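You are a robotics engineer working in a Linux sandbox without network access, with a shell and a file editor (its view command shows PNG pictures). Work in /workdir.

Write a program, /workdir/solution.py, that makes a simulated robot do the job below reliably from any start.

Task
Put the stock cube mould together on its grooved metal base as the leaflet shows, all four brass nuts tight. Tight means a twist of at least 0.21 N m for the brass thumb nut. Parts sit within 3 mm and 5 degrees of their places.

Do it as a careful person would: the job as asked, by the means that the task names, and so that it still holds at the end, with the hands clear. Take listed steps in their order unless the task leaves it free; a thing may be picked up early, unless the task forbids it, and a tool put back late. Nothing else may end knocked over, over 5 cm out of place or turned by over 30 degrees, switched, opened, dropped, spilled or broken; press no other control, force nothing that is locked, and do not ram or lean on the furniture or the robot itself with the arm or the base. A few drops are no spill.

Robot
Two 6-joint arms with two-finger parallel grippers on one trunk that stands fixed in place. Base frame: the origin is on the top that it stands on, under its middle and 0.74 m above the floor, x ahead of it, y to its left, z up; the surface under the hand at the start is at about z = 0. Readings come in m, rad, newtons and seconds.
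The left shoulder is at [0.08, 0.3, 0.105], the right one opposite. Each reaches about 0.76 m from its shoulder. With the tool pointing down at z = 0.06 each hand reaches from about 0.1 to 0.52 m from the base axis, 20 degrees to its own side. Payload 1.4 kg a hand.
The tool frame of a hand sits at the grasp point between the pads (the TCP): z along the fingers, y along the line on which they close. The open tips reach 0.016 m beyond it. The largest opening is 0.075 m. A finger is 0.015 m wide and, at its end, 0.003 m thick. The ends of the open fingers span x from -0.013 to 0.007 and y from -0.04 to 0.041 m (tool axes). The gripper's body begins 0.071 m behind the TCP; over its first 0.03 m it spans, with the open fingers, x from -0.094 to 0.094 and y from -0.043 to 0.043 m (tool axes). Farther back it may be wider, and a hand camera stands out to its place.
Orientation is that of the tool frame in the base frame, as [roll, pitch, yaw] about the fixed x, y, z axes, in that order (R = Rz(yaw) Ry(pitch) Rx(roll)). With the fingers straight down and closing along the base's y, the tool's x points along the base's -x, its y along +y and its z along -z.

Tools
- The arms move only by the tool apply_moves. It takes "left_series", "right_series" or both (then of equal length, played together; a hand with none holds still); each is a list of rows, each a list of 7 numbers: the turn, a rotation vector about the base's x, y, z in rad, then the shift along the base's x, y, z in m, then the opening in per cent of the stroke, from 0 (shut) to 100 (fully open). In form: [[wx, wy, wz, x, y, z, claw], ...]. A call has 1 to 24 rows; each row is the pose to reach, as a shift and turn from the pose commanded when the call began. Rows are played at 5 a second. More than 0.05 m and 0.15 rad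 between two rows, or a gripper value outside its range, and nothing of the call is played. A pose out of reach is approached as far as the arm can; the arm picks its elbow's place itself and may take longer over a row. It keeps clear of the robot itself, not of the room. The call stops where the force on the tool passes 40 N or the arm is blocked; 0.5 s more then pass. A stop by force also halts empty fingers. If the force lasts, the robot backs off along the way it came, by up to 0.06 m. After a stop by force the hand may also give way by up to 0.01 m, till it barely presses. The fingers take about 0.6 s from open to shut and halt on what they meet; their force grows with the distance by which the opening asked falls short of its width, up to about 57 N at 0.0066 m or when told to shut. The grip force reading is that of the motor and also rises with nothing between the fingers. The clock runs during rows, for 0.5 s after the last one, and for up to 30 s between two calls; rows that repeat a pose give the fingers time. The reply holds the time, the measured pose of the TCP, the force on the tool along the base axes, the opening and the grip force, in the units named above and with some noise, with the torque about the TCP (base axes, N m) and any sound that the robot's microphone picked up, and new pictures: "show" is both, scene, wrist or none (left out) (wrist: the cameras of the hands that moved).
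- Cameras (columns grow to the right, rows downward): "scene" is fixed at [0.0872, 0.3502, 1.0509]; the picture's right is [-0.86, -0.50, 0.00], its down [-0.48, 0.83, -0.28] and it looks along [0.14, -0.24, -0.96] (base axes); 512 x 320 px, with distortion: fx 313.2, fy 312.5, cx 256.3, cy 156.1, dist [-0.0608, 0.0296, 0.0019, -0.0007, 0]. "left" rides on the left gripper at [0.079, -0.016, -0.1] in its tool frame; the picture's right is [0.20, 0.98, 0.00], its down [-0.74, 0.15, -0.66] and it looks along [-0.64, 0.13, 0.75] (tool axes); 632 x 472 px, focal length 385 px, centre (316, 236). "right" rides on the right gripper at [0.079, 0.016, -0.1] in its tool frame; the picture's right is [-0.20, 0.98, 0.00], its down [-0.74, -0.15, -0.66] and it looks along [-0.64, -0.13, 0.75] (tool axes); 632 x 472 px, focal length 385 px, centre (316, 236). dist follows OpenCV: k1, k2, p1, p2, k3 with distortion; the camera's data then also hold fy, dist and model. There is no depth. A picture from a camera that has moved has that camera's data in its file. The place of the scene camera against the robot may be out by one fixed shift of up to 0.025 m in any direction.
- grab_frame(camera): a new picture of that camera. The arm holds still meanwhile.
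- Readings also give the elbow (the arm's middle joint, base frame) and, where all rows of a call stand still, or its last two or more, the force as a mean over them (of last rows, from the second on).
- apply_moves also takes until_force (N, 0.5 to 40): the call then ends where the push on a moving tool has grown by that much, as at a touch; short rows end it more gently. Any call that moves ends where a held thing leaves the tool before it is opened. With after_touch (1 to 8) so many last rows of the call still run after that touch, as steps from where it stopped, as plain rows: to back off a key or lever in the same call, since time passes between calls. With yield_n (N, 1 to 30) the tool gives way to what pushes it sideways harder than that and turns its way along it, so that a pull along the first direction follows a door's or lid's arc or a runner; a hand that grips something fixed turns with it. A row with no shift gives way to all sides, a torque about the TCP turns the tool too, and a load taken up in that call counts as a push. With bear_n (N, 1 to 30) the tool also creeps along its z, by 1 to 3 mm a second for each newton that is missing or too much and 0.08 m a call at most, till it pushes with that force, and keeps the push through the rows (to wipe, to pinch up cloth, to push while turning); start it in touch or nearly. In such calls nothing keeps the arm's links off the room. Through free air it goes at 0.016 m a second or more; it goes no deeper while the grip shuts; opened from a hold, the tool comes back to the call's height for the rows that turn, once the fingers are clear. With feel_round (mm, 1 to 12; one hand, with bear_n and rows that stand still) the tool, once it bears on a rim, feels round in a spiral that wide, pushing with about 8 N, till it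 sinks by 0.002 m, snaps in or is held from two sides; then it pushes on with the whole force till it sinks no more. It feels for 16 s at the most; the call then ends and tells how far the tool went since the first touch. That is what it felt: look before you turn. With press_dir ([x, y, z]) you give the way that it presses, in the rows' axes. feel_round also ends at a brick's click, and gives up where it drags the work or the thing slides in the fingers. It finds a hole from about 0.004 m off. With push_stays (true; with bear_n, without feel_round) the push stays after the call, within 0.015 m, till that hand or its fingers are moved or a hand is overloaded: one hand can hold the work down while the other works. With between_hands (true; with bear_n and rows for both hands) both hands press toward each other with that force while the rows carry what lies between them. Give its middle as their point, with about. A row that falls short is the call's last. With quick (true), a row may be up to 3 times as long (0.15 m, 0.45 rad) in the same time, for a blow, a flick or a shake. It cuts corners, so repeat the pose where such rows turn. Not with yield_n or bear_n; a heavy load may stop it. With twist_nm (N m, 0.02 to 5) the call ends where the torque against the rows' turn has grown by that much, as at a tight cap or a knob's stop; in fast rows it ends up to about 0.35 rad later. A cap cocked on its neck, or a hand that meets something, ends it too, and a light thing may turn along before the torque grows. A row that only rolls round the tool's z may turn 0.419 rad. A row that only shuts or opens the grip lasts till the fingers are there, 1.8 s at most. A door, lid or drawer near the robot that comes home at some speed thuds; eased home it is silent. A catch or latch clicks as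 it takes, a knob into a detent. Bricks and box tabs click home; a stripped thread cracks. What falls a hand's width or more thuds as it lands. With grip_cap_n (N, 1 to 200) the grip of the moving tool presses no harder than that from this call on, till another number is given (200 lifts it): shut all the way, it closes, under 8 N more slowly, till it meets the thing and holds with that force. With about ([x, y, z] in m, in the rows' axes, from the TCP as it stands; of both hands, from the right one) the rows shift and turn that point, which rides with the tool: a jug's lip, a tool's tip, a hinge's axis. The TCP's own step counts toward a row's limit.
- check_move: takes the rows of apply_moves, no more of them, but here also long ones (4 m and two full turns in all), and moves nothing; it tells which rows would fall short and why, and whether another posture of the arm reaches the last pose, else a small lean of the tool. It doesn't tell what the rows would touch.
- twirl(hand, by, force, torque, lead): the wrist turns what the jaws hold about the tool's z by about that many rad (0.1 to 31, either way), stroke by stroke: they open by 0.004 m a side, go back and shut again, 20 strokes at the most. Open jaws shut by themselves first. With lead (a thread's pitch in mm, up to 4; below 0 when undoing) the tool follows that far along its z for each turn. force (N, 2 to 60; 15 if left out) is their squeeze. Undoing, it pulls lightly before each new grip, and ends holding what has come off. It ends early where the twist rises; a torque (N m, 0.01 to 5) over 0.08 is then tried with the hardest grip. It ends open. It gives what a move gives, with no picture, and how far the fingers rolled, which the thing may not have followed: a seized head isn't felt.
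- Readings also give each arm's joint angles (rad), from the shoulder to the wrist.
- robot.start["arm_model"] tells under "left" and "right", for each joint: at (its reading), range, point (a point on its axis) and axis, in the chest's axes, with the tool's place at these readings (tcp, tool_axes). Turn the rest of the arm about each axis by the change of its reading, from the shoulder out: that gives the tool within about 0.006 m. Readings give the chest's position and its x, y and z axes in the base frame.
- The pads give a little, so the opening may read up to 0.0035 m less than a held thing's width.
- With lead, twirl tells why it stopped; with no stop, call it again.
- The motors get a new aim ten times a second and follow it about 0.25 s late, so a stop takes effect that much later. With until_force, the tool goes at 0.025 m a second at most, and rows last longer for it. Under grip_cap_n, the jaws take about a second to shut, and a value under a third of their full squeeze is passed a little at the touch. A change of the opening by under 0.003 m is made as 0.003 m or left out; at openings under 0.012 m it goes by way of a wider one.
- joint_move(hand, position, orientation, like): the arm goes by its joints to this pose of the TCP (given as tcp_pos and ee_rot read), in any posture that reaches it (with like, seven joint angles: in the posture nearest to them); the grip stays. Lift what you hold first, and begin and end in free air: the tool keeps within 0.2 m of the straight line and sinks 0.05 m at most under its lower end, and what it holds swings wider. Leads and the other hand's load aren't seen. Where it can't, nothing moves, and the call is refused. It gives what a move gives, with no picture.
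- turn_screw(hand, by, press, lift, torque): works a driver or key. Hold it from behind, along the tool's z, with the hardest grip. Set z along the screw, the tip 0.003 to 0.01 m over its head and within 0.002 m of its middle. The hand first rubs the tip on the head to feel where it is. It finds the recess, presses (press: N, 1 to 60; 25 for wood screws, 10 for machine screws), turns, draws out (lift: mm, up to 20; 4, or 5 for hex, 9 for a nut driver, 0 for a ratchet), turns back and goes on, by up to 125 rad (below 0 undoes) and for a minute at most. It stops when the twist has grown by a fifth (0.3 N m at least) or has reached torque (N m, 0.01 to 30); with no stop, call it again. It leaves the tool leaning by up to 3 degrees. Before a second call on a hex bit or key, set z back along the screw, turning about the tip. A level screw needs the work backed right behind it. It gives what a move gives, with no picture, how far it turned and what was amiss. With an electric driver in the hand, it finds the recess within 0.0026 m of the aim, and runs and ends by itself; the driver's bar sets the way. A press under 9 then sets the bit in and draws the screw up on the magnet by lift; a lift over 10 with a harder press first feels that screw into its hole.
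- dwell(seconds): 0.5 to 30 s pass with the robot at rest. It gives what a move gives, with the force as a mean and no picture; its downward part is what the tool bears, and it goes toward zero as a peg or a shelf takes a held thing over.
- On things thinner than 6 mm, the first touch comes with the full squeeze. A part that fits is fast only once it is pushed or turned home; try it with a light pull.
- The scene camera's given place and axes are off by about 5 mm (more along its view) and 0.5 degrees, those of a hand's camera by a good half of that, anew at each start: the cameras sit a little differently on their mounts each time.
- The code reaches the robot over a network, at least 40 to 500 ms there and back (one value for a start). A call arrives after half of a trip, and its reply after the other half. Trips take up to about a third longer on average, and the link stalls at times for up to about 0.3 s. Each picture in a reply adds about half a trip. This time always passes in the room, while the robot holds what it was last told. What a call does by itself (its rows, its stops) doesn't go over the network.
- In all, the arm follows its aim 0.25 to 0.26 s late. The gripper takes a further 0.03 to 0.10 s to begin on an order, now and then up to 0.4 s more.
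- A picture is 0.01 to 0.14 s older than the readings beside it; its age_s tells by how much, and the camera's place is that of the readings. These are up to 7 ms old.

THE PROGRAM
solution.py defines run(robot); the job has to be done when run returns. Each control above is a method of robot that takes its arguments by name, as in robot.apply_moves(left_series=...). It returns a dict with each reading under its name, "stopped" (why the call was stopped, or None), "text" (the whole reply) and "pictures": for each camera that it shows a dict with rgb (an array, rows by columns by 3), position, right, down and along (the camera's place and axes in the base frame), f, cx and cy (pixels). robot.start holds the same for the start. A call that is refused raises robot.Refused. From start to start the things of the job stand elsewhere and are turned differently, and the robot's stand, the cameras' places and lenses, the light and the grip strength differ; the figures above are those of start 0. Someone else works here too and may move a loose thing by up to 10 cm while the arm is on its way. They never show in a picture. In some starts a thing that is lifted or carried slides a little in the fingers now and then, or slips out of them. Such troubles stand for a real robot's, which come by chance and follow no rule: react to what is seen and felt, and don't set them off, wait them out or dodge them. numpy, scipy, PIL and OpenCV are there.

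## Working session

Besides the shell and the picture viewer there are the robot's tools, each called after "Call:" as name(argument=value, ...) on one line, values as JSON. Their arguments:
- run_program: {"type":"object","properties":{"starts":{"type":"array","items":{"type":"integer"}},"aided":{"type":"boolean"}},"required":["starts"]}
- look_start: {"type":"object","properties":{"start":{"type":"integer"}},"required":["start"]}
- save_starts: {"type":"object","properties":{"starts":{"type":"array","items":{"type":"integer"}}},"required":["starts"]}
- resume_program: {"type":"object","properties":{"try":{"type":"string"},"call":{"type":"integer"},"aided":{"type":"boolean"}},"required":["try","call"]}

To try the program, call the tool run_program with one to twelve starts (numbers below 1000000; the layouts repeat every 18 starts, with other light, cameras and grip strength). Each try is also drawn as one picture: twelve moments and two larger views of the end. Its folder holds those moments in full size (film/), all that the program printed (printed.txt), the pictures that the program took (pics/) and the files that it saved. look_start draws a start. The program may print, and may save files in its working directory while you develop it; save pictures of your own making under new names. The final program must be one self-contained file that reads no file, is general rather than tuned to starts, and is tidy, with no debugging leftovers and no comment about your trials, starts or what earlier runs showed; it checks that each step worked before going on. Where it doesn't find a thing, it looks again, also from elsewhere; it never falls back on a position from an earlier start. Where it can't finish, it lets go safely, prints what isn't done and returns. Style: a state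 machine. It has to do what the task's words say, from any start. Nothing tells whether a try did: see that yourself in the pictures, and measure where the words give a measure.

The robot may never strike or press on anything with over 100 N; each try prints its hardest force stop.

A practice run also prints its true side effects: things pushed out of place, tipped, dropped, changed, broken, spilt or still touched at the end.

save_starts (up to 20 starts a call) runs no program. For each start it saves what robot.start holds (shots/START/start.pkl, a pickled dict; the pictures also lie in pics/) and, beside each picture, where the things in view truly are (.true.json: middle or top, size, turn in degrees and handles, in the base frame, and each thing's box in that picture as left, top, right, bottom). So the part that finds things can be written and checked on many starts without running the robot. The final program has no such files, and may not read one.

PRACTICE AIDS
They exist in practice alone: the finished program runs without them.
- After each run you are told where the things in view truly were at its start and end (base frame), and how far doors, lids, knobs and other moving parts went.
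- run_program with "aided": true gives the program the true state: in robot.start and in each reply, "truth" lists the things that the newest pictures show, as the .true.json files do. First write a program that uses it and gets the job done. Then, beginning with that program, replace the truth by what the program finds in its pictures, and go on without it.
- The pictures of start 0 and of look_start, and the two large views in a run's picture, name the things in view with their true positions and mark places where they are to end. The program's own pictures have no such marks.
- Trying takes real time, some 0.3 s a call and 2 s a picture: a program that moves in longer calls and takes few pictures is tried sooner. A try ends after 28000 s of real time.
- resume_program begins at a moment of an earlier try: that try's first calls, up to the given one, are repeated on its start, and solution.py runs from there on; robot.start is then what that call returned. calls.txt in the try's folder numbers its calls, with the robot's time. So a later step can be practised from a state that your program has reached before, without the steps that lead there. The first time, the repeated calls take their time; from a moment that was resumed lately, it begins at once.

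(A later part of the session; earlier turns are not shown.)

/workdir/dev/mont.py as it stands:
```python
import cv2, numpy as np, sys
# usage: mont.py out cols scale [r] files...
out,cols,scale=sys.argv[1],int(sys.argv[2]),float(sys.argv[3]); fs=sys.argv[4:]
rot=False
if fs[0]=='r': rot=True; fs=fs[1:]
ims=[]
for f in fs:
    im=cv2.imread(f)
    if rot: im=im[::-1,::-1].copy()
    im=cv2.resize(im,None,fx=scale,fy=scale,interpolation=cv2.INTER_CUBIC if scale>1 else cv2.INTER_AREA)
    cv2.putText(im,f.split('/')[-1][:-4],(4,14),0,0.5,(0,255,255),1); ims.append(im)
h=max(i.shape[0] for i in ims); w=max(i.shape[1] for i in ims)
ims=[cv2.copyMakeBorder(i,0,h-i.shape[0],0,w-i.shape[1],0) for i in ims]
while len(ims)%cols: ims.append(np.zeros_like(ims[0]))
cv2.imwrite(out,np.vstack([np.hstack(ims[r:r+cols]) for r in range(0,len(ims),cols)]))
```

Call:
run_program(starts=[180,181,183,184,185,186,187,188,190,194,195,197], aided=false)

```text
start 180: the program ran to its end; ended at 1983 s after 1091 calls; force stops 0; side effects: none; picture: runs/026_start180/film.png
truly, at the start (base frame, m): mould base middle [0.371, 0.114, 0.039], turned -95.0 degrees; long slat middle [0.19, 0.41, 0.025], turned -126.0 degrees; long slat middle [0.214, 0.392, 0.025], turned -126.0 degrees; long slat middle [0.238, 0.375, 0.025], turned -126.0 degrees; long slat middle [0.263, 0.357, 0.025], turned -126.0 degrees; cross slat middle [0.451, 0.484, 0.021], turned 2.0 degrees; cross slat middle [0.452, 0.452, 0.021], turned 2.0 degrees; cross slat middle [0.454, 0.421, 0.021], turned 2.0 degrees; cross slat middle [0.455, 0.389, 0.021], turned 2.0 degrees; cross slat middle [0.456, 0.357, 0.021], turned 2.0 degrees; cross slat middle [0.457, 0.325, 0.021], turned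 2.0 degrees; mould lid middle [0.409, -0.16, 0.018], turned -89.0 degrees; clamp bar middle [0.272, -0.346, 0.006], turned -10.0 degrees; clamp bar middle [0.157, -0.202, 0.006], turned -84.0 degrees; brass thumb nut middle [0.508, 0.071, 0.008], turned -82.0 degrees; brass thumb nut middle [0.169, 0.068, 0.008], turned -43.0 degrees
truly, at the end (base frame, m): mould base middle [0.371, 0.114, 0.039], turned -95.0 degrees; mould lid middle [0.37, 0.116, 0.058], turned -96.0 degrees; clamp bar middle [0.365, 0.053, 0.06], turned -5.0 degrees; clamp bar middle [0.376, 0.173, 0.06], turned -5.0 degrees; brass thumb nut middle [0.446, 0.048, 0.074], turned -28.0 degrees; brass thumb nut middle [0.455, 0.167, 0.074], turned 46.0 degrees; brass thumb nut middle [0.296, 0.181, 0.074], turned -61.0 degrees; brass thumb nut middle [0.286, 0.061, 0.074], turned -165.0 degrees; handle post middle [0.193, -0.59, 0.056], turned -90.0 degrees; thumb knob middle [0.133, -0.59, 0.023], turned -90.0 degrees; peg board middle [0.163, -0.59, 0.015], turned -90.0 degrees; sesame oil cruet middle [0.123, -0.672, 0.044], turned -90.0 degrees; pepper shaker middle [0.196, -0.672, 0.038], turned -90.0 degrees; slat holder middle [0.226, 0.384, 0.008], turned -126.0 degrees; salt shaker middle [0.123, -0.745, 0.038], turned -90.0 degrees; rice vinegar cruet middle [0.196, -0.745, 0.044], turned -90.0 degrees
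The mould is together and its four nuts are tight.

start 181: the program ran to its end; ended at 1516 s after 928 calls; force stops 0; side effects: none; picture: runs/026_start181/film.png
truly, at the start (base frame, m): mould base middle [0.273, 0.11, 0.039], turned -80.0 degrees; long slat middle [0.253, 0.41, 0.025], turned -97.0 degrees; long slat middle [0.283, 0.406, 0.025], turned -97.0 degrees; long slat middle [0.313, 0.402, 0.025], turned -97.0 degrees; long slat middle [0.343, 0.398, 0.025], turned -97.0 degrees; cross slat middle [0.495, 0.466, 0.021], turned -10.0 degrees; cross slat middle [0.49, 0.434, 0.021], turned -10.0 degrees; cross slat middle [0.484, 0.403, 0.021], turned -10.0 degrees; cross slat middle [0.478, 0.372, 0.021], turned -10.0 degrees; cross slat middle [0.472, 0.341, 0.021], turned -10.0 degrees; cross slat middle [0.466, 0.309, 0.021], turned -10.0 degrees; mould lid middle [0.448, -0.138, 0.018], turned -88.0 degrees; clamp bar middle [0.303, -0.173, 0.006], turned -68.0 degrees; clamp bar middle [0.2, -0.197, 0.006], turned 87.0 degrees; brass thumb nut middle [0.428, 0.1, 0.008], turned 48.0 degrees; brass thumb nut middle [0.494, 0.019, 0.008], turned -141.0 degrees
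truly, at the end (base frame, m): mould base middle [0.273, 0.11, 0.039], turned -80.0 degrees; long slat middle [0.288, 0.113, 0.03], turned 100.0 degrees; long slat middle [0.317, 0.118, 0.03], turned 100.0 degrees; cross slat middle [0.259, 0.184, 0.034], turned 10.0 degrees; mould lid middle [0.271, 0.109, 0.059], turned -79.0 degrees; clamp bar middle [0.283, 0.051, 0.06], turned -170.0 degrees; clamp bar middle [0.261, 0.169, 0.06], turned -170.0 degrees; brass thumb nut middle [0.362, 0.066, 0.074], turned 45.0 degrees; brass thumb nut middle [0.341, 0.184, 0.074], turned -89.0 degrees; brass thumb nut middle [0.184, 0.155, 0.074], turned 30.0 degrees; handle post middle [0.193, -0.59, 0.056], turned -90.0 degrees; thumb knob middle [0.133, -0.59, 0.023], turned -90.0 degrees; peg board middle [0.163, -0.59, 0.015], turned -90.0 degrees; sesame oil cruet middle [0.123, -0.672, 0.044], turned -90.0 degrees; pepper shaker middle [0.196, -0.672, 0.038], turned -90.0 degrees; slat holder middle [0.296, 0.405, 0.008], turned -98.0 degrees
The mould is together and its four nuts are tight.

start 183: the program ran to its end; ended at 1675 s after 1004 calls; force stops 0; side effects: none; picture: runs/026_start183/film.png
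truly, at the start (base frame, m): mould base middle [0.374, 0.001, 0.039], turned 97.0 degrees; long slat middle [0.216, 0.298, 0.025], turned -105.0 degrees; long slat middle [0.245, 0.291, 0.025], turned -105.0 degrees; long slat middle [0.274, 0.283, 0.025], turned -105.0 degrees; long slat middle [0.303, 0.275, 0.025], turned -105.0 degrees; cross slat middle [0.429, 0.376, 0.021], turned 24.0 degrees; cross slat middle [0.442, 0.346, 0.021], turned 24.0 degrees; cross slat middle [0.455, 0.317, 0.021], turned 24.0 degrees; cross slat middle [0.468, 0.288, 0.021], turned 24.0 degrees; cross slat middle [0.48, 0.259, 0.021], turned 24.0 degrees; cross slat middle [0.493, 0.23, 0.021], turned 24.0 degrees; mould lid middle [0.44, -0.253, 0.018], turned -88.0 degrees; clamp bar middle [0.177, 0.07, 0.006], turned -130.0 degrees; clamp bar middle [0.305, -0.466, 0.006], turned 58.0 degrees; brass thumb nut middle [0.028, -0.128, 0.008], turned 74.0 degrees; brass thumb nut middle [0.215, -0.159, 0.008], turned -175.0 degrees
truly, at the end (base frame, m): mould base middle [0.374, 0.002, 0.039], turned 97.0 degrees; mould lid middle [0.374, 0.001, 0.059], turned -84.0 degrees; clamp bar middle [0.366, 0.061, 0.06], turned 6.0 degrees; clamp bar middle [0.38, -0.059, 0.06], turned -173.0 degrees; brass thumb nut middle [0.46, -0.049, 0.074], turned -12.0 degrees; brass thumb nut middle [0.301, -0.067, 0.074], turned -73.0 degrees; brass thumb nut middle [0.446, 0.071, 0.074], turned 93.0 degrees; brass thumb nut middle [0.287, 0.052, 0.074], turned -145.0 degrees; handle post middle [0.193, -0.69, 0.056], turned -90.0 degrees; thumb knob middle [0.133, -0.69, 0.023], turned -90.0 degrees; peg board middle [0.163, -0.69, 0.015], turned -90.0 degrees; sesame oil cruet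 middle [0.123, -0.772, 0.044], turned -90.0 degrees; pepper shaker middle [0.196, -0.772, 0.038], turned -90.0 degrees; slat holder middle [0.259, 0.287, 0.008], turned -105.0 degrees; salt shaker middle [0.123, -0.845, 0.038], turned -90.0 degrees; rice vinegar cruet middle [0.196, -0.845, 0.044], turned -90.0 degrees
The mould is together and its four nuts are tight.

start 184: the program ran to its end; ended at 2057 s after 1028 calls; force stops 0; side effects: none; picture: runs/026_start184/film.png
truly, at the start (base frame, m): mould base middle [0.381, -0.075, 0.039], turned -96.0 degrees; long slat middle [0.21, 0.207, 0.025], turned -103.0 degrees; long slat middle [0.239, 0.2, 0.025], turned -103.0 degrees; long slat middle [0.268, 0.194, 0.025], turned -103.0 degrees; long slat middle [0.297, 0.187, 0.025], turned -103.0 degrees; cross slat middle [0.434, 0.276, 0.021], turned 4.0 degrees; cross slat middle [0.436, 0.244, 0.021], turned 4.0 degrees; cross slat middle [0.438, 0.213, 0.021], turned 4.0 degrees; cross slat middle [0.44, 0.181, 0.021], turned 4.0 degrees; cross slat middle [0.442, 0.149, 0.021], turned 4.0 degrees; cross slat middle [0.444, 0.117, 0.021], turned 4.0 degrees; mould lid middle [0.436, -0.331, 0.018], turned -75.0 degrees; clamp bar middle [0.237, -0.338, 0.006], turned -87.0 degrees; clamp bar middle [0.3, -0.368, 0.006], turned -85.0 degrees; brass thumb nut middle [0.097, -0.433, 0.008], turned 80.0 degrees; brass thumb nut middle [0.188, -0.097, 0.008], turned 27.0 degrees
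truly, at the end (base frame, m): mould base middle [0.381, -0.075, 0.039], turned -96.0 degrees; mould lid middle [0.381, -0.074, 0.058], turned 84.0 degrees; clamp bar middle [0.388, -0.016, 0.06], turned -6.0 degrees; clamp bar middle [0.375, -0.134, 0.06], turned -6.0 degrees; brass thumb nut middle [0.308, -0.007, 0.074], turned 63.0 degrees; brass thumb nut middle [0.296, -0.127, 0.074], turned 107.0 degrees; handle post middle [0.193, -0.79, 0.056], turned -90.0 degrees; thumb knob middle [0.133, -0.79, 0.023], turned -90.0 degrees; peg board middle [0.163, -0.79, 0.015], turned -90.0 degrees; sesame oil cruet middle [0.123, -0.872, 0.044], turned -90.0 degrees; slat holder middle [0.251, 0.197, 0.008], turned -103.0 degrees; pepper shaker middle [0.196, -0.872, 0.038], turned -90.0 degrees
The mould is together and its four nuts are tight.

start 185: the program ran to its end; ended at 1836 s after 946 calls; force stops 0; side effects: none; picture: runs/026_start185/film.png
truly, at the start (base frame, m): mould base middle [0.326, 0.222, 0.039], turned -88.0 degrees; long slat middle [0.202, 0.47, 0.025], turned -66.0 degrees; long slat middle [0.229, 0.482, 0.025], turned -66.0 degrees; long slat middle [0.257, 0.494, 0.025], turned -66.0 degrees; long slat middle [0.284, 0.506, 0.025], turned -66.0 degrees; cross slat middle [0.445, 0.574, 0.021], turned 15.0 degrees; cross slat middle [0.453, 0.543, 0.021], turned 15.0 degrees; cross slat middle [0.461, 0.512, 0.021], turned 15.0 degrees; cross slat middle [0.47, 0.482, 0.021], turned 15.0 degrees; cross slat middle [0.478, 0.451, 0.021], turned 15.0 degrees; cross slat middle [0.487, 0.42, 0.021], turned 15.0 degrees; mould lid middle [0.456, -0.008, 0.018], turned -90.0 degrees; clamp bar middle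 [0.351, -0.047, 0.006], turned -89.0 degrees; clamp bar middle [0.208, -0.026, 0.006], turned 166.0 degrees; brass thumb nut middle [0.226, 0.044, 0.008], turned -119.0 degrees; brass thumb nut middle [0.107, 0.153, 0.008], turned -117.0 degrees
truly, at the end (base frame, m): mould base middle [0.326, 0.222, 0.039], turned -88.0 degrees; cross slat middle [0.325, 0.267, 0.034], turned 3.0 degrees; cross slat middle [0.326, 0.237, 0.034], turned 3.0 degrees; mould lid middle [0.326, 0.222, 0.059], turned -88.0 degrees; clamp bar middle [0.329, 0.162, 0.06], turned 3.0 degrees; clamp bar middle [0.323, 0.282, 0.06], turned -178.0 degrees; brass thumb nut middle [0.249, 0.159, 0.074], turned -84.0 degrees; brass thumb nut middle [0.244, 0.278, 0.074], turned -148.0 degrees; brass thumb nut middle [0.409, 0.165, 0.074], turned -177.0 degrees; brass thumb nut middle [0.404, 0.285, 0.074], turned -8.0 degrees; handle post middle [0.193, -0.49, 0.056], turned -90.0 degrees; sesame oil cruet middle [0.123, -0.572, 0.044], turned -90.0 degrees; pepper shaker middle [0.196, -0.572, 0.038], turned -90.0 degrees; salt shaker middle [0.123, -0.645, 0.038], turned -90.0 degrees; rice vinegar cruet middle [0.196, -0.645, 0.044], turned -90.0 degrees; slat holder middle [0.242, 0.488, 0.008], turned -66.0 degrees
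The mould is together and its four nuts are tight.

start 186: the program ran to its end; ended at 1903 s after 1077 calls; force stops 0; side effects: none; picture: runs/026_start186/film.png
truly, at the start (base frame, m): mould base middle [0.388, -0.183, 0.039], turned -89.0 degrees; long slat middle [0.138, -0.01, 0.025], turned -106.0 degrees; long slat middle [0.167, -0.018, 0.025], turned -106.0 degrees; long slat middle [0.196, -0.027, 0.025], turned -106.0 degrees; long slat middle [0.225, -0.035, 0.025], turned -106.0 degrees; cross slat middle [0.447, 0.17, 0.021], turned 5.0 degrees; cross slat middle [0.449, 0.139, 0.021], turned 5.0 degrees; cross slat middle [0.452, 0.107, 0.021], turned 5.0 degrees; cross slat middle [0.455, 0.075, 0.021], turned 5.0 degrees; cross slat middle [0.458, 0.044, 0.021], turned 5.0 degrees; cross slat middle [0.461, 0.012, 0.021], turned 5.0 degrees; mould lid middle [0.453, -0.435, 0.018], turned -90.0 degrees; clamp bar middle [0.338, -0.435, 0.006], turned -94.0 degrees; clamp bar middle [0.288, -0.452, 0.006], turned -92.0 degrees; brass thumb nut middle [0.232, -0.182, 0.008], turned -122.0 degrees; brass thumb nut middle [0.226, -0.435, 0.008], turned -44.0 degrees
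truly, at the end (base frame, m): mould base middle [0.387, -0.183, 0.039], turned -89.0 degrees; long slat middle [0.343, -0.185, 0.03], turned -89.0 degrees; long slat middle [0.373, -0.184, 0.03], turned -89.0 degrees; long slat middle [0.433, -0.182, 0.03], turned 91.0 degrees; long slat middle [0.403, -0.183, 0.03], turned -89.0 degrees; cross slat middle [0.387, -0.139, 0.034], turned 1.0 degrees; cross slat middle [0.387, -0.109, 0.034], turned -179.0 degrees; cross slat middle [0.387, -0.169, 0.034], turned 1.0 degrees; cross slat middle [0.388, -0.199, 0.034], turned 1.0 degrees; cross slat middle [0.388, -0.229, 0.034], turned 1.0 degrees; cross slat middle [0.389, -0.259, 0.034], turned 1.0 degrees; mould lid middle [0.388, -0.183, 0.059], turned 91.0 degrees; clamp bar middle [0.388, -0.243, 0.06], turned 1.0 degrees; clamp bar middle [0.386, -0.124, 0.06], turned 0.0 degrees; brass thumb nut middle [0.307, -0.124, 0.074], turned -178.0 degrees; brass thumb nut middle [0.308, -0.244, 0.074], turned -69.0 degrees
fit: the cross slat doesn't go home
inspect: the cross slat isn't where it was
fit: the cross slat doesn't go home
inspect: the cross slat isn't where it was
The mould is together and its four nuts are tight.

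start 187: the program ran to its end; ended at 1877 s after 1049 calls; force stops 0; side effects: none; picture: runs/026_start187/film.png
truly, at the start (base frame, m): mould base middle [0.39, -0.193, 0.039], turned -97.0 degrees; long slat middle [0.16, 0.068, 0.025], turned -97.0 degrees; long slat middle [0.19, 0.065, 0.025], turned -97.0 degrees; long slat middle [0.22, 0.061, 0.025], turned -97.0 degrees; long slat middle [0.25, 0.058, 0.025], turned -97.0 degrees; cross slat middle [0.465, 0.166, 0.021], turned 17.0 degrees; cross slat middle [0.474, 0.136, 0.021], turned 17.0 degrees; cross slat middle [0.483, 0.105, 0.021], turned 17.0 degrees; cross slat middle [0.493, 0.075, 0.021], turned 17.0 degrees; cross slat middle [0.502, 0.045, 0.021], turned 17.0 degrees; cross slat middle [0.511, 0.014, 0.021], turned 17.0 degrees; mould lid middle [0.402, -0.46, 0.018], turned -81.0 degrees; clamp bar middle [0.154, -0.241, 0.006], turned -86.0 degrees; clamp bar middle [0.285, -0.441, 0.006], turned -90.0 degrees; brass thumb nut middle [0.224, -0.207, 0.008], turned 120.0 degrees; brass thumb nut middle [0.163, -0.44, 0.008], turned -103.0 degrees
truly, at the end (base frame, m): mould base middle [0.39, -0.193, 0.039], turned -97.0 degrees; long slat middle [0.346, -0.188, 0.03], turned -97.0 degrees; cross slat middle [0.396, -0.149, 0.034], turned -7.0 degrees; mould lid middle [0.39, -0.194, 0.059], turned 84.0 degrees; clamp bar middle [0.398, -0.133, 0.06], turned -7.0 degrees; clamp bar middle [0.383, -0.252, 0.06], turned -6.0 degrees; brass thumb nut middle [0.463, -0.262, 0.074], turned 91.0 degrees; brass thumb nut middle [0.476, -0.143, 0.074], turned -33.0 degrees; brass thumb nut middle [0.304, -0.244, 0.074], turned -129.0 degrees; brass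 thumb nut middle [0.318, -0.125, 0.074], turned 118.0 degrees; handle post middle [0.193, -0.89, 0.056], turned -90.0 degrees; thumb knob middle [0.133, -0.89, 0.023], turned -90.0 degrees; peg board middle [0.163, -0.89, 0.015], turned -90.0 degrees
pick: the cross slat isn't where it was
fit: the cross slat doesn't go home
inspect: the cross slat isn't where it was
The mould is together and its four nuts are tight.

start 188: the program ran to its end; ended at 1709 s after 1030 calls; force stops 0; side effects: none; picture: runs/026_start188/film.png
truly, at the start (base frame, m): mould base middle [0.307, 0.084, 0.039], turned -87.0 degrees; long slat middle [0.155, 0.33, 0.025], turned -78.0 degrees; long slat middle [0.185, 0.336, 0.025], turned -78.0 degrees; long slat middle [0.214, 0.342, 0.025], turned -78.0 degrees; long slat middle [0.243, 0.348, 0.025], turned -78.0 degrees; cross slat middle [0.4, 0.402, 0.021], turned 11.0 degrees; cross slat middle [0.406, 0.371, 0.021], turned 11.0 degrees; cross slat middle [0.412, 0.34, 0.021], turned 11.0 degrees; cross slat middle [0.418, 0.309, 0.021], turned 11.0 degrees; cross slat middle [0.424, 0.277, 0.021], turned 11.0 degrees; cross slat middle [0.43, 0.246, 0.021], turned 11.0 degrees; mould lid middle [0.403, -0.185, 0.018], turned -90.0 degrees; clamp bar middle [0.303, -0.174, 0.006], turned -90.0 degrees; clamp bar middle [0.168, -0.162, 0.006], turned -9.0 degrees; brass thumb nut middle [0.239, -0.076, 0.008], turned -1.0 degrees; brass thumb nut middle [0.129, -0.245, 0.008], turned -67.0 degrees
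truly, at the end (base frame, m): mould base middle [0.307, 0.084, 0.039], turned -88.0 degrees; mould lid middle [0.307, 0.083, 0.058], turned 92.0 degrees; clamp bar middle [0.31, 0.023, 0.06], turned -178.0 degrees; clamp bar middle [0.305, 0.144, 0.06], turned 2.0 degrees; brass thumb nut middle [0.389, 0.027, 0.074], turned -151.0 degrees; brass thumb nut middle [0.384, 0.147, 0.074], turned 48.0 degrees; handle post middle [0.143, -0.64, 0.056], turned -90.0 degrees; thumb knob middle [0.083, -0.64, 0.023], turned -90.0 degrees; peg board middle [0.113, -0.64, 0.015], turned -90.0 degrees; pepper shaker middle [0.146, -0.722, 0.038], turned -90.0 degrees; slat holder middle [0.199, 0.339, 0.008], turned -78.0 degrees; sesame oil cruet middle [0.073, -0.722, 0.044], turned -90.0 degrees; rice vinegar cruet middle [0.146, -0.795, 0.044], turned -90.0 degrees; salt shaker middle [0.073, -0.795, 0.038], turned -90.0 degrees; cruet stand middle [0.268, -0.76, 0.063], turned -90.0 degrees; slat holder middle [0.414, 0.326, 0.008], turned 11.0 degrees
pick: the lid isn't where it was
The mould is together and its four nuts are tight.

start 190: the program ran to its end; ended at 2096 s after 1192 calls; force stops 0; side effects: none; picture: runs/026_start190/film.png
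truly, at the start (base frame, m): mould base middle [0.381, -0.094, 0.039], turned -103.0 degrees; long slat middle [0.22, 0.188, 0.025], turned -92.0 degrees; long slat middle [0.25, 0.187, 0.025], turned -92.0 degrees; long slat middle [0.28, 0.186, 0.025], turned -92.0 degrees; long slat middle [0.31, 0.186, 0.025], turned -92.0 degrees; cross slat middle [0.534, 0.257, 0.021], turned -26.0 degrees; cross slat middle [0.52, 0.229, 0.021], turned -26.0 degrees; cross slat middle [0.506, 0.2, 0.021], turned -26.0 degrees; cross slat middle [0.492, 0.171, 0.021], turned -26.0 degrees; cross slat middle [0.478, 0.143, 0.021], turned -26.0 degrees; cross slat middle [0.464, 0.114, 0.021], turned -26.0 degrees; mould lid middle [0.46, -0.367, 0.018], turned -88.0 degrees; clamp bar middle [0.352, -0.336, 0.006], turned -91.0 degrees; clamp bar middle [0.125, -0.471, 0.006], turned -116.0 degrees; brass thumb nut middle [0.337, -0.509, 0.008], turned -134.0 degrees; brass thumb nut middle [0.173, -0.097, 0.008], turned -106.0 degrees
truly, at the end (base frame, m): mould base middle [0.381, -0.094, 0.039], turned -103.0 degrees; mould lid middle [0.382, -0.095, 0.058], turned 77.0 degrees; clamp bar middle [0.368, -0.152, 0.06], turned -13.0 degrees; clamp bar middle [0.395, -0.036, 0.06], turned -13.0 degrees; brass thumb nut middle [0.317, -0.017, 0.074], turned -79.0 degrees; brass thumb nut middle [0.445, -0.17, 0.074], turned 64.0 degrees; brass thumb nut middle [0.289, -0.134, 0.074], turned 115.0 degrees; brass thumb nut middle [0.472, -0.053, 0.074], turned -76.0 degrees; handle post middle [0.193, -0.79, 0.056], turned -90.0 degrees; thumb knob middle [0.133, -0.79, 0.023], turned -90.0 degrees; peg board middle [0.163, -0.79, 0.015], turned -90.0 degrees; sesame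 oil cruet middle [0.123, -0.872, 0.044], turned -90.0 degrees; slat holder middle [0.263, 0.186, 0.008], turned -91.0 degrees; pepper shaker middle [0.196, -0.872, 0.038], turned -90.0 degrees
fit: the cross slat doesn't go home
inspect: the cross slat isn't where it was
The mould is together and its four nuts are tight.

start 194: the program ran to its end; ended at 1601 s after 953 calls; force stops 0; side effects: none; picture: runs/026_start194/film.png
truly, at the start (base frame, m): mould base middle [0.302, 0.179, 0.039], turned 10.0 degrees; long slat middle [0.213, 0.473, 0.025], turned -103.0 degrees; long slat middle [0.242, 0.466, 0.025], turned -103.0 degrees; long slat middle [0.271, 0.459, 0.025], turned -103.0 degrees; long slat middle [0.3, 0.452, 0.025], turned -103.0 degrees; cross slat middle [0.451, 0.506, 0.021], turned 0.0 degrees; cross slat middle [0.452, 0.474, 0.021], turned 0.0 degrees; cross slat middle [0.452, 0.442, 0.021], turned 0.0 degrees; cross slat middle [0.452, 0.41, 0.021], turned 0.0 degrees; cross slat middle [0.452, 0.378, 0.021], turned 0.0 degrees; cross slat middle [0.452, 0.347, 0.021], turned 0.0 degrees; mould lid middle [0.403, -0.104, 0.018], turned -95.0 degrees; clamp bar middle [0.291, -0.058, 0.006], turned -85.0 degrees; clamp bar middle [0.203, -0.053, 0.006], turned -90.0 degrees; brass thumb nut middle [0.14, 0.145, 0.008], turned -6.0 degrees; brass thumb nut middle [0.116, 0.025, 0.008], turned -105.0 degrees
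truly, at the end (base frame, m): mould base middle [0.301, 0.179, 0.039], turned 10.0 degrees; mould lid middle [0.3, 0.179, 0.059], turned 10.0 degrees; clamp bar middle [0.243, 0.168, 0.06], turned -80.0 degrees; clamp bar middle [0.361, 0.19, 0.06], turned -80.0 degrees; brass thumb nut middle [0.346, 0.269, 0.074], turned 0.0 degrees; brass thumb nut middle [0.375, 0.111, 0.074], turned 92.0 degrees; brass thumb nut middle [0.257, 0.09, 0.074], turned 23.0 degrees; brass thumb nut middle [0.228, 0.247, 0.074], turned -173.0 degrees; handle post middle [0.143, -0.54, 0.056], turned -90.0 degrees; thumb knob middle [0.083, -0.54, 0.023], turned -90.0 degrees; peg board middle [0.113, -0.54, 0.015], turned -90.0 degrees; sesame oil cruet middle [0.073, -0.622, 0.044], turned -90.0 degrees; pepper shaker middle [0.146, -0.622, 0.038], turned -90.0 degrees; salt shaker middle [0.073, -0.695, 0.038], turned -90.0 degrees; slat holder middle [0.256, 0.463, 0.008], turned -103.0 degrees; rice vinegar cruet middle [0.146, -0.695, 0.044], turned -90.0 degrees
The mould is together and its four nuts are tight.

start 195: the program ran to its end; ended at 1224 s after 707 calls; force stops 0; side effects: none; picture: runs/026_start195/film.png
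truly, at the start (base frame, m): mould base middle [0.368, 0.11, 0.039], turned -90.0 degrees; long slat middle [0.231, 0.359, 0.025], turned -74.0 degrees; long slat middle [0.26, 0.367, 0.025], turned -74.0 degrees; long slat middle [0.288, 0.376, 0.025], turned -74.0 degrees; long slat middle [0.317, 0.384, 0.025], turned -74.0 degrees; cross slat middle [0.46, 0.457, 0.021], turned 13.0 degrees; cross slat middle [0.467, 0.426, 0.021], turned 13.0 degrees; cross slat middle [0.474, 0.395, 0.021], turned 13.0 degrees; cross slat middle [0.481, 0.364, 0.021], turned 13.0 degrees; cross slat middle [0.488, 0.333, 0.021], turned 13.0 degrees; cross slat middle [0.495, 0.302, 0.021], turned 13.0 degrees; mould lid middle [0.461, -0.136, 0.018], turned 90.0 degrees; clamp bar middle [0.349, -0.125, 0.006], turned -92.0 degrees; clamp bar middle [0.302, -0.15, 0.006], turned -90.0 degrees; brass thumb nut middle [0.508, 0.089, 0.008], turned 10.0 degrees; brass thumb nut middle [0.173, 0.005, 0.008], turned -64.0 degrees
truly, at the end (base frame, m): 
inspect: the nut isn't where it was
pick: the nut isn't where it was
pick: the left arm has met something
pick: the left arm has met something
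pick: the left arm has met something
pick: the left arm has met something
pick: the left arm has met something
pick: the left arm has met something
pick: the left arm has met something
pick: the left arm has met something
pick: the left arm has met something
pick: the left arm has met something
pick: the left arm has met something
pick: the left arm has met something
Not done: 1 x nut not in place, 4 x nut not tight

start 197: the program ran to its end; ended at 2812 s after 1505 calls; force stops 0; side effects: none; picture: runs/026_start197/film.png
truly, at the start (base frame, m): mould base middle [0.399, -0.004, 0.039], turned -91.0 degrees; long slat middle [0.191, 0.238, 0.025], turned -87.0 degrees; long slat middle [0.221, 0.239, 0.025], turned -87.0 degrees; long slat middle [0.251, 0.241, 0.025], turned -87.0 degrees; long slat middle [0.281, 0.242, 0.025], turned -87.0 degrees; cross slat middle [0.462, 0.353, 0.021], turned -3.0 degrees; cross slat middle [0.46, 0.322, 0.021], turned -3.0 degrees; cross slat middle [0.459, 0.29, 0.021], turned -3.0 degrees; cross slat middle [0.457, 0.258, 0.021], turned -3.0 degrees; cross slat middle [0.455, 0.226, 0.021], turned -3.0 degrees; cross slat middle [0.454, 0.194, 0.021], turned -3.0 degrees; mould lid middle [0.44, -0.262, 0.018], turned -86.0 degrees; clamp bar middle [0.201, -0.369, 0.006], turned -125.0 degrees; clamp bar middle [0.272, 0.023, 0.006], turned -89.0 degrees; brass thumb nut middle [0.177, 0.05, 0.008], turned 85.0 degrees; brass thumb nut middle [0.164, -0.075, 0.008], turned 24.0 degrees
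truly, at the end (base frame, m): mould base middle [0.399, -0.003, 0.039], turned -91.0 degrees; mould lid middle [0.399, -0.005, 0.058], turned -91.0 degrees; clamp bar middle [0.397, -0.064, 0.06], turned 179.0 degrees; clamp bar middle [0.399, 0.057, 0.06], turned 179.0 degrees; brass thumb nut middle [0.32, 0.058, 0.074], turned 71.0 degrees; brass thumb nut middle [0.478, -0.065, 0.074], turned 179.0 degrees; brass thumb nut middle [0.48, 0.055, 0.074], turned 174.0 degrees; brass thumb nut middle [0.318, -0.062, 0.074], turned 72.0 degrees; handle post middle [0.193, -0.69, 0.056], turned -90.0 degrees; thumb knob middle [0.133, -0.69, 0.023], turned -90.0 degrees; peg board middle [0.163, -0.69, 0.015], turned -90.0 degrees; sesame oil cruet middle [0.123, -0.772, 0.044], turned -90.0 degrees; pepper shaker middle [0.196, -0.772, 0.038], turned -90.0 degrees; slat holder middle [0.235, 0.24, 0.008], turned -87.0 degrees; salt shaker middle [0.123, -0.845, 0.038], turned -90.0 degrees; rice vinegar cruet middle [0.196, -0.845, 0.044], turned -90.0 degrees
fit: the bar doesn't go home
fit: the bar doesn't go home
fit: the bar doesn't go home
fit: the bar doesn't go home
inspect: the bar isn't where it was
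The mould is together and its four nuts are tight.
```

```bash
cd /workdir; cmp solution.py dev/core.py && echo same; ls runs/026_start195; ls runs/026_start195/pics | wc -l; ls runs/026_start195/pics | tail -8; tail -5 runs/026_start195/calls.txt
```

```text
same
calls.txt
film
film.png
pics
printed.txt
solution.py
504
745_left.json
745_left.png
751_left.json
751_left.png
753_left.json
753_left.png
757_left.json
757_left.png
703 1214.9 s apply_moves
704 1215.8 s apply_moves
705 1216.7 s apply_moves
706 1218.2 s apply_moves
707 1223.5 s apply_moves
```

View /workdir/runs/026_start195/film.png

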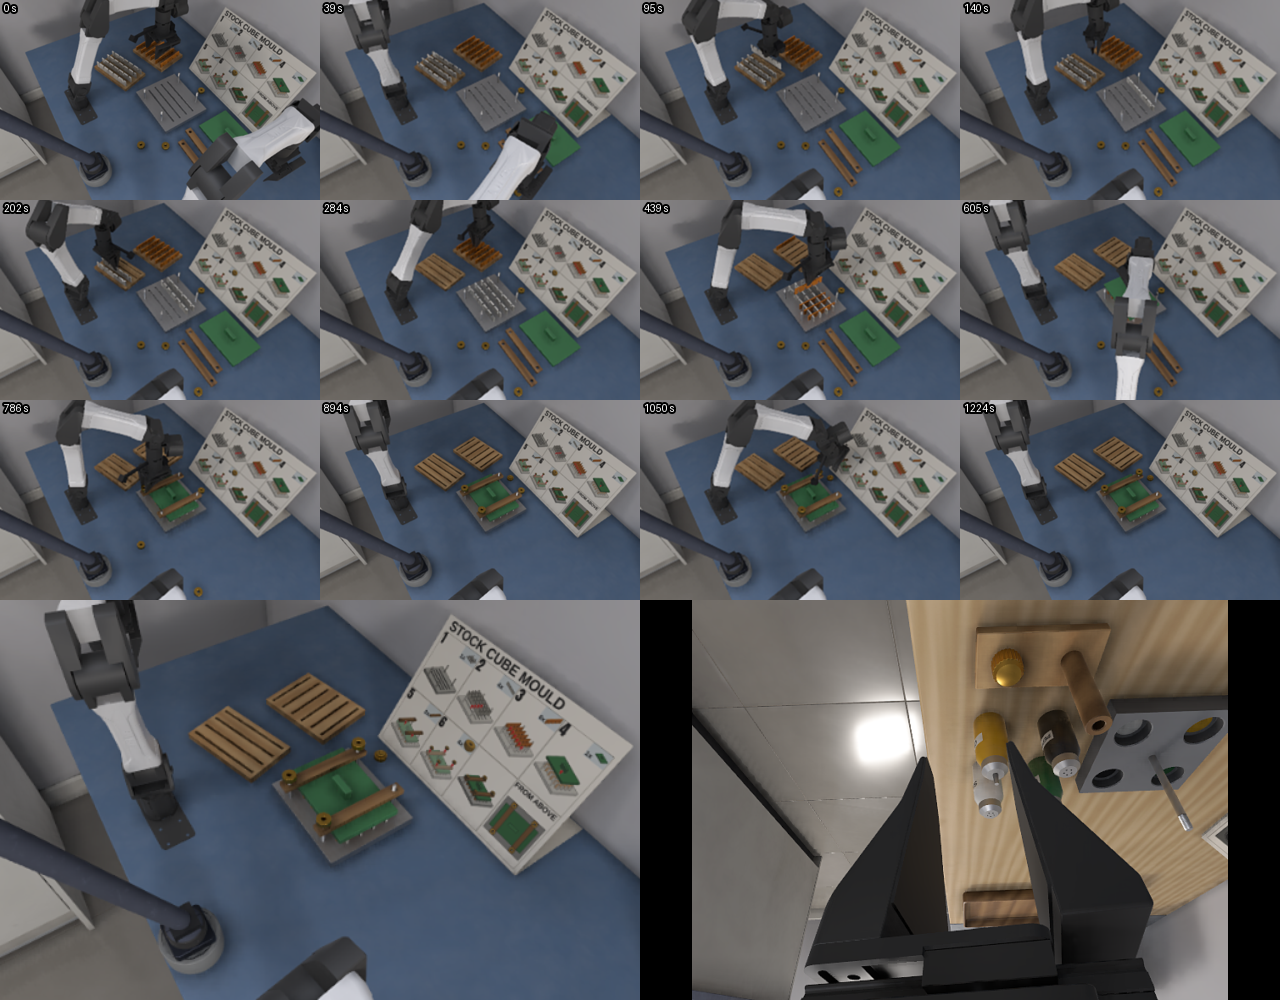

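```bash
cd /workdir && ls runs/026_start195/pics/*.png | tail -48 | xargs -n1 basename | tr '\n' ' '; ls runs/026_start195/film; cat runs/026_start195/pics/757_left.json | head -c 600; python3 dev/mont.py dev/a.png 4 0.6 $(ls runs/026_start195/pics/*.png | tail -44 | head -16)
```

```text
590_left.png 592_left.png 594_left.png 598_left.png 601_left.png 603_left.png 605_left.png 609_left.png 613_left.png 615_left.png 619_scene.png 621_left.png 623_left.png 625_left.png 627_left.png 629_left.png 631_left.png 634_left.png 636_left.png 642_left.png 644_left.png 648_left.png 656_left.png 658_left.png 662_left.png 668_left.png 670_left.png 674_left.png 683_left.png 685_left.png 691_left.png 693_left.png 697_left.png 702_left.png 704_left.png 710_left.png 712_left.png 718_left.png 721_left.png 725_left.png 731_left.png 733_left.png 737_left.png 743_left.png 745_left.png 751_left.png 753_left.png 757_left.png 00_0s.png
01_39s.png
02_95s.png
03_140s.png
04_202s.png
05_284s.png
06_439s.png
07_605s.png
08_786s.png
09_894s.png
10_1050s.png
11_1224s.png
{"position": [0.3952, 0.1204, 0.0857], "right": [-0.4598, 0.8704, -0.1763], "down": [0.1913, 0.291, 0.9374], "along": [0.8671, 0.3973, -0.3003], "f": 385.0, "cx": 316.0, "cy": 236.0, "age_s": 0.039}
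```

View /workdir/dev/a.png

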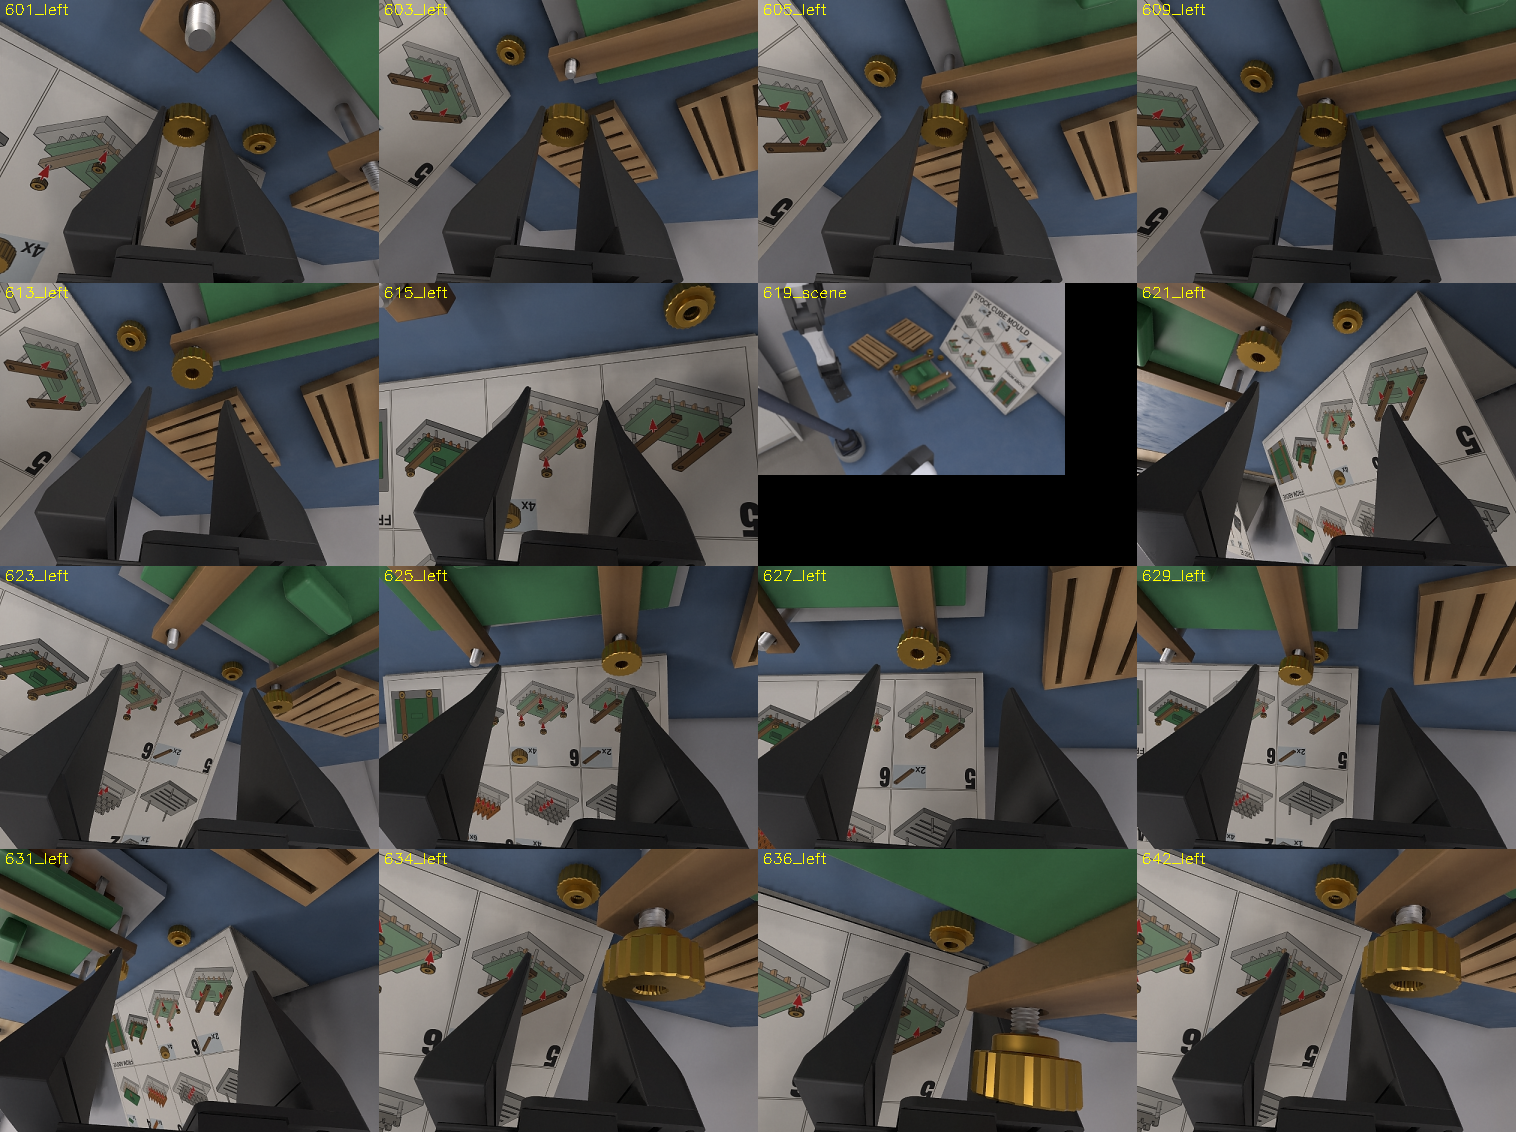

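```bash
cd /workdir; ls; wc -l src/*.py solution.py; cmp solution.py dev/core.py && echo same; ls runs | tail -20; cat runs/026_start195/printed.txt | tail -40
```

```text
dev
pics
runs
shots
solution.py
src
start0
   124 src/00_head.py
   249 src/10_shapes.py
   125 src/20_picture.py
   355 src/30_belief.py
   371 src/40_arm.py
   116 src/50_table.py
   101 src/55_hunt.py
   252 src/60_plan.py
   420 src/70_bench.py
   132 src/74_fit.py
    78 src/76_screw.py
   183 src/80_job.py
  2506 solution.py
  5012 total
same
025_start112
025_start113
025_start114
025_start115
025_start119
025_start121
025_start122
025_start123
026_start180
026_start181
026_start183
026_start184
026_start185
026_start186
026_start187
026_start188
026_start190
026_start194
026_start195
026_start197
inspect: the nut isn't where it was
pick: the nut isn't where it was
pick: the left arm has met something
pick: the left arm has met something
pick: the left arm has met something
pick: the left arm has met something
pick: the left arm has met something
pick: the left arm has met something
pick: the left arm has met something
pick: the left arm has met something
pick: the left arm has met something
pick: the left arm has met something
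pick: the left arm has met something
pick: the left arm has met something
Not done: 1 x nut not in place, 4 x nut not tight
```

```bash
cd /workdir; cat src/80_job.py
```

```text
# ----------------------------------------------------------------------------------------------
# The job
# ----------------------------------------------------------------------------------------------

# Sweeps of the hands (radius and spin), each of which shows the table from another side.
SWEEPS = ((0.22, 0.0), (0.2, -1.4), (0.14, 0.0), (0.2, 1.4))
PATIENCE = 12
# Where the machine goes on to when one of its last states fails.
WAY_OUT = {"give_up": "set_down", "set_down": "clear", "clear": "report"}


class Job:
    """The state machine. Each state is a method that gives the name of the next one."""

    def __init__(self, robot):
        self.robot, self.bench = robot, Bench(robot)
        self.state = "survey"
        self.kind = self.wanted = self.plan = self.fitting = self.trouble = None
        self.detours = self.searches = self.sweeps = 0
        self.rounds = collections.Counter()

    def run(self):
        while self.state:
            try:
                self.state = getattr(self, self.state)()
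            except (Setback, self.robot.Refused) as trouble:
                print(f"{self.state}: {trouble}")
                self.trouble, self.detours = trouble, self.detours + 1
                self.state = WAY_OUT.get(self.state, "give_up" if self.detours > PATIENCE else "recover")

    def survey(self):
        for hand in self.bench.hands:
            hand.calibrate(self.robot.start["pictures"][hand.side])
        self.bench.glance(self.robot.start["pictures"]["scene"])
        self.bench.sweep()
        for kind in self.bench.missing():
            self.bench.visit_hints(kind)
        return "choose"

    def choose(self):
        """Finds the step that is due. A part that stays missing waits, as the others of its kind may be hiding it."""
        bench = self.bench
        self.kind = next((kind for kind in LEAFLET if bench.open_seats(kind)), None)
        needed = [bench.base] if bench.held() or not self.kind else [bench.base, *(part.root() for part in bench.things[self.kind])]
        self.wanted = next((thing.kind for thing in needed if thing.local is None), None)
        if self.wanted == "base" or self.wanted and (self.searches < 2 or not self.at_hand()):
            return "search"
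        return "consider" if self.kind else "screw"

    def at_hand(self):
        return [part for part in self.bench.belief.known(self.kind) if part not in self.bench.seated(self.kind)]

    def search(self):
        bench = self.bench
        bench.park()
        bench.glance(self.robot.grab_frame(camera="scene")["pictures"]["scene"])
        bench.visit_hints(self.wanted)
        if self.wanted in bench.missing():
            self.sweeps += 1
            if self.wanted in LOOKS:
                bench.sweep(*SWEEPS[(self.sweeps - 1) % len(SWEEPS)])
            bench.visit_hints(self.wanted, 0.09 + 0.07 * (self.searches % 3))
        if self.wanted in bench.missing():
            self.searches += 1
            raise Setback(f"a {self.wanted} is still missing")
        return "choose"

    def consider(self):
        """Plans the next move. What is held comes first, then what lies loose on the base."""
        bench, held = self.bench, self.bench.held()
        parts = [held] if held else self.at_hand()
        parts = [part for part in parts if covers(bench.base.shape, bench.base.pose(), part.pose())] or parts
        seats = sorted(bench.open_seats(self.kind), key=lambda seat: -apart(where(seat), parts[0].root().pose()))
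        seats = [seat for seat in seats if astray(parts[0], seat)[0] < 0.014] or seats
        plan = parts[0].kind == self.kind and bench.planner.plan(parts, seats[:1] if self.kind.endswith("slat") else seats)
        self.plan = plan or held and bench.planner.aside(held)
        if not self.plan:
            raise Setback(f"no way was found to bring a {self.kind} to its place")
        self.fitting = Fitting(bench, self.plan)
        if not held:
            return "pick"
        return "carry" if self.plan.meeting is None else "hand_over"

    def pick(self):
        self.bench.pick(self.plan)
        return "consider" if self.plan.grip in SIDE_GRIPS[self.kind] else "carry"

    def hand_over(self):
        self.bench.hand_over(self.plan)
        return "carry"

    def carry(self):
        if not self.fitting.interlocked():
            self.fitting.carry()
        return "fit"

    def fit(self):
        self.fitting.fit()
        return "release"

    def release(self):
        self.fitting.release()
        return "inspect"

    def inspect(self):
        self.fitting.inspect()
        if self.plan.target.seat:
            return "progress"
        self.detours += 1
        return "give_up" if self.detours > PATIENCE else "choose"

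    def screw(self):
        """Goes round the nuts three times: to run them down, to tighten them, and to make sure that they stayed tight."""
        nut = min(self.bench.seated("nut"), key=lambda nut: (self.rounds[nut], nut.pose()[1, 3]))
        if self.rounds[nut] == 3:
            return "clear"
        if self.rounds[nut] == 0:
            Screwing(self.bench, nut).run_down()
        else:
            Screwing(self.bench, nut).tighten()
        self.rounds[nut] += 1
        return "progress"

    def progress(self):
        self.detours = self.searches = 0
        self.bench.planner.mishaps.clear()
        return "choose"

    def recover(self):
        bench = self.bench
        bench.planner.mishaps += [(hand, hand.pose()) for hand in bench.unparked]
        if bench.held() and self.fitting.interlocked():
            return "release"
        if isinstance(self.trouble, Lost) and self.trouble.part is bench.held():
            self.trouble.part.loosen(2 * SLIPPED)
        elif isinstance(self.trouble, Lost):
            bench.forget(self.trouble.part)
        for hand in bench.unparked:
            bench.retreat(hand)
        return "choose"

    def give_up(self):
        """Puts a part that is still held into a rack or onto the table."""
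        bench = self.bench
        if bench.held() and not self.fitting.interlocked():
            for hand in bench.unparked:
                bench.retreat(hand)
            bench.park()
            plan = bench.held() and bench.planner.aside(bench.held())
            if not plan:
                return "set_down"
            self.fitting = Fitting(bench, plan)
            self.fitting.carry()
            self.fitting.fit()
        if bench.held():
            self.fitting.release()
        return "clear"

    def set_down(self):
        """Lowers a part that couldn't be put away until it touches something."""
        if part := self.bench.held():
            hand = part.parent
            hand.go(raised(hand.pose(), -apply(hand.pose(), hand.loaded_points())[:, 2].min()), 0.005, until_force=6)
        return "clear"

    def clear(self):
        for hand in self.bench.unparked:
            hand.held = None
            self.bench.retreat(hand)
        self.bench.park()
        return "report"

    def report(self):
        undone = [f"{count} x {kind} not in place" for kind in LEAFLET if (count := len(self.bench.open_seats(kind)))]
        if loose := sum(self.rounds[nut] < 2 for nut in self.bench.things["nut"]):
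            undone.append(f"{loose} x nut not tight")
        print("Not done: " + ", ".join(undone) if undone else "The mould is together and its four nuts are tight.")


def run(robot):
    Job(robot).run()
```

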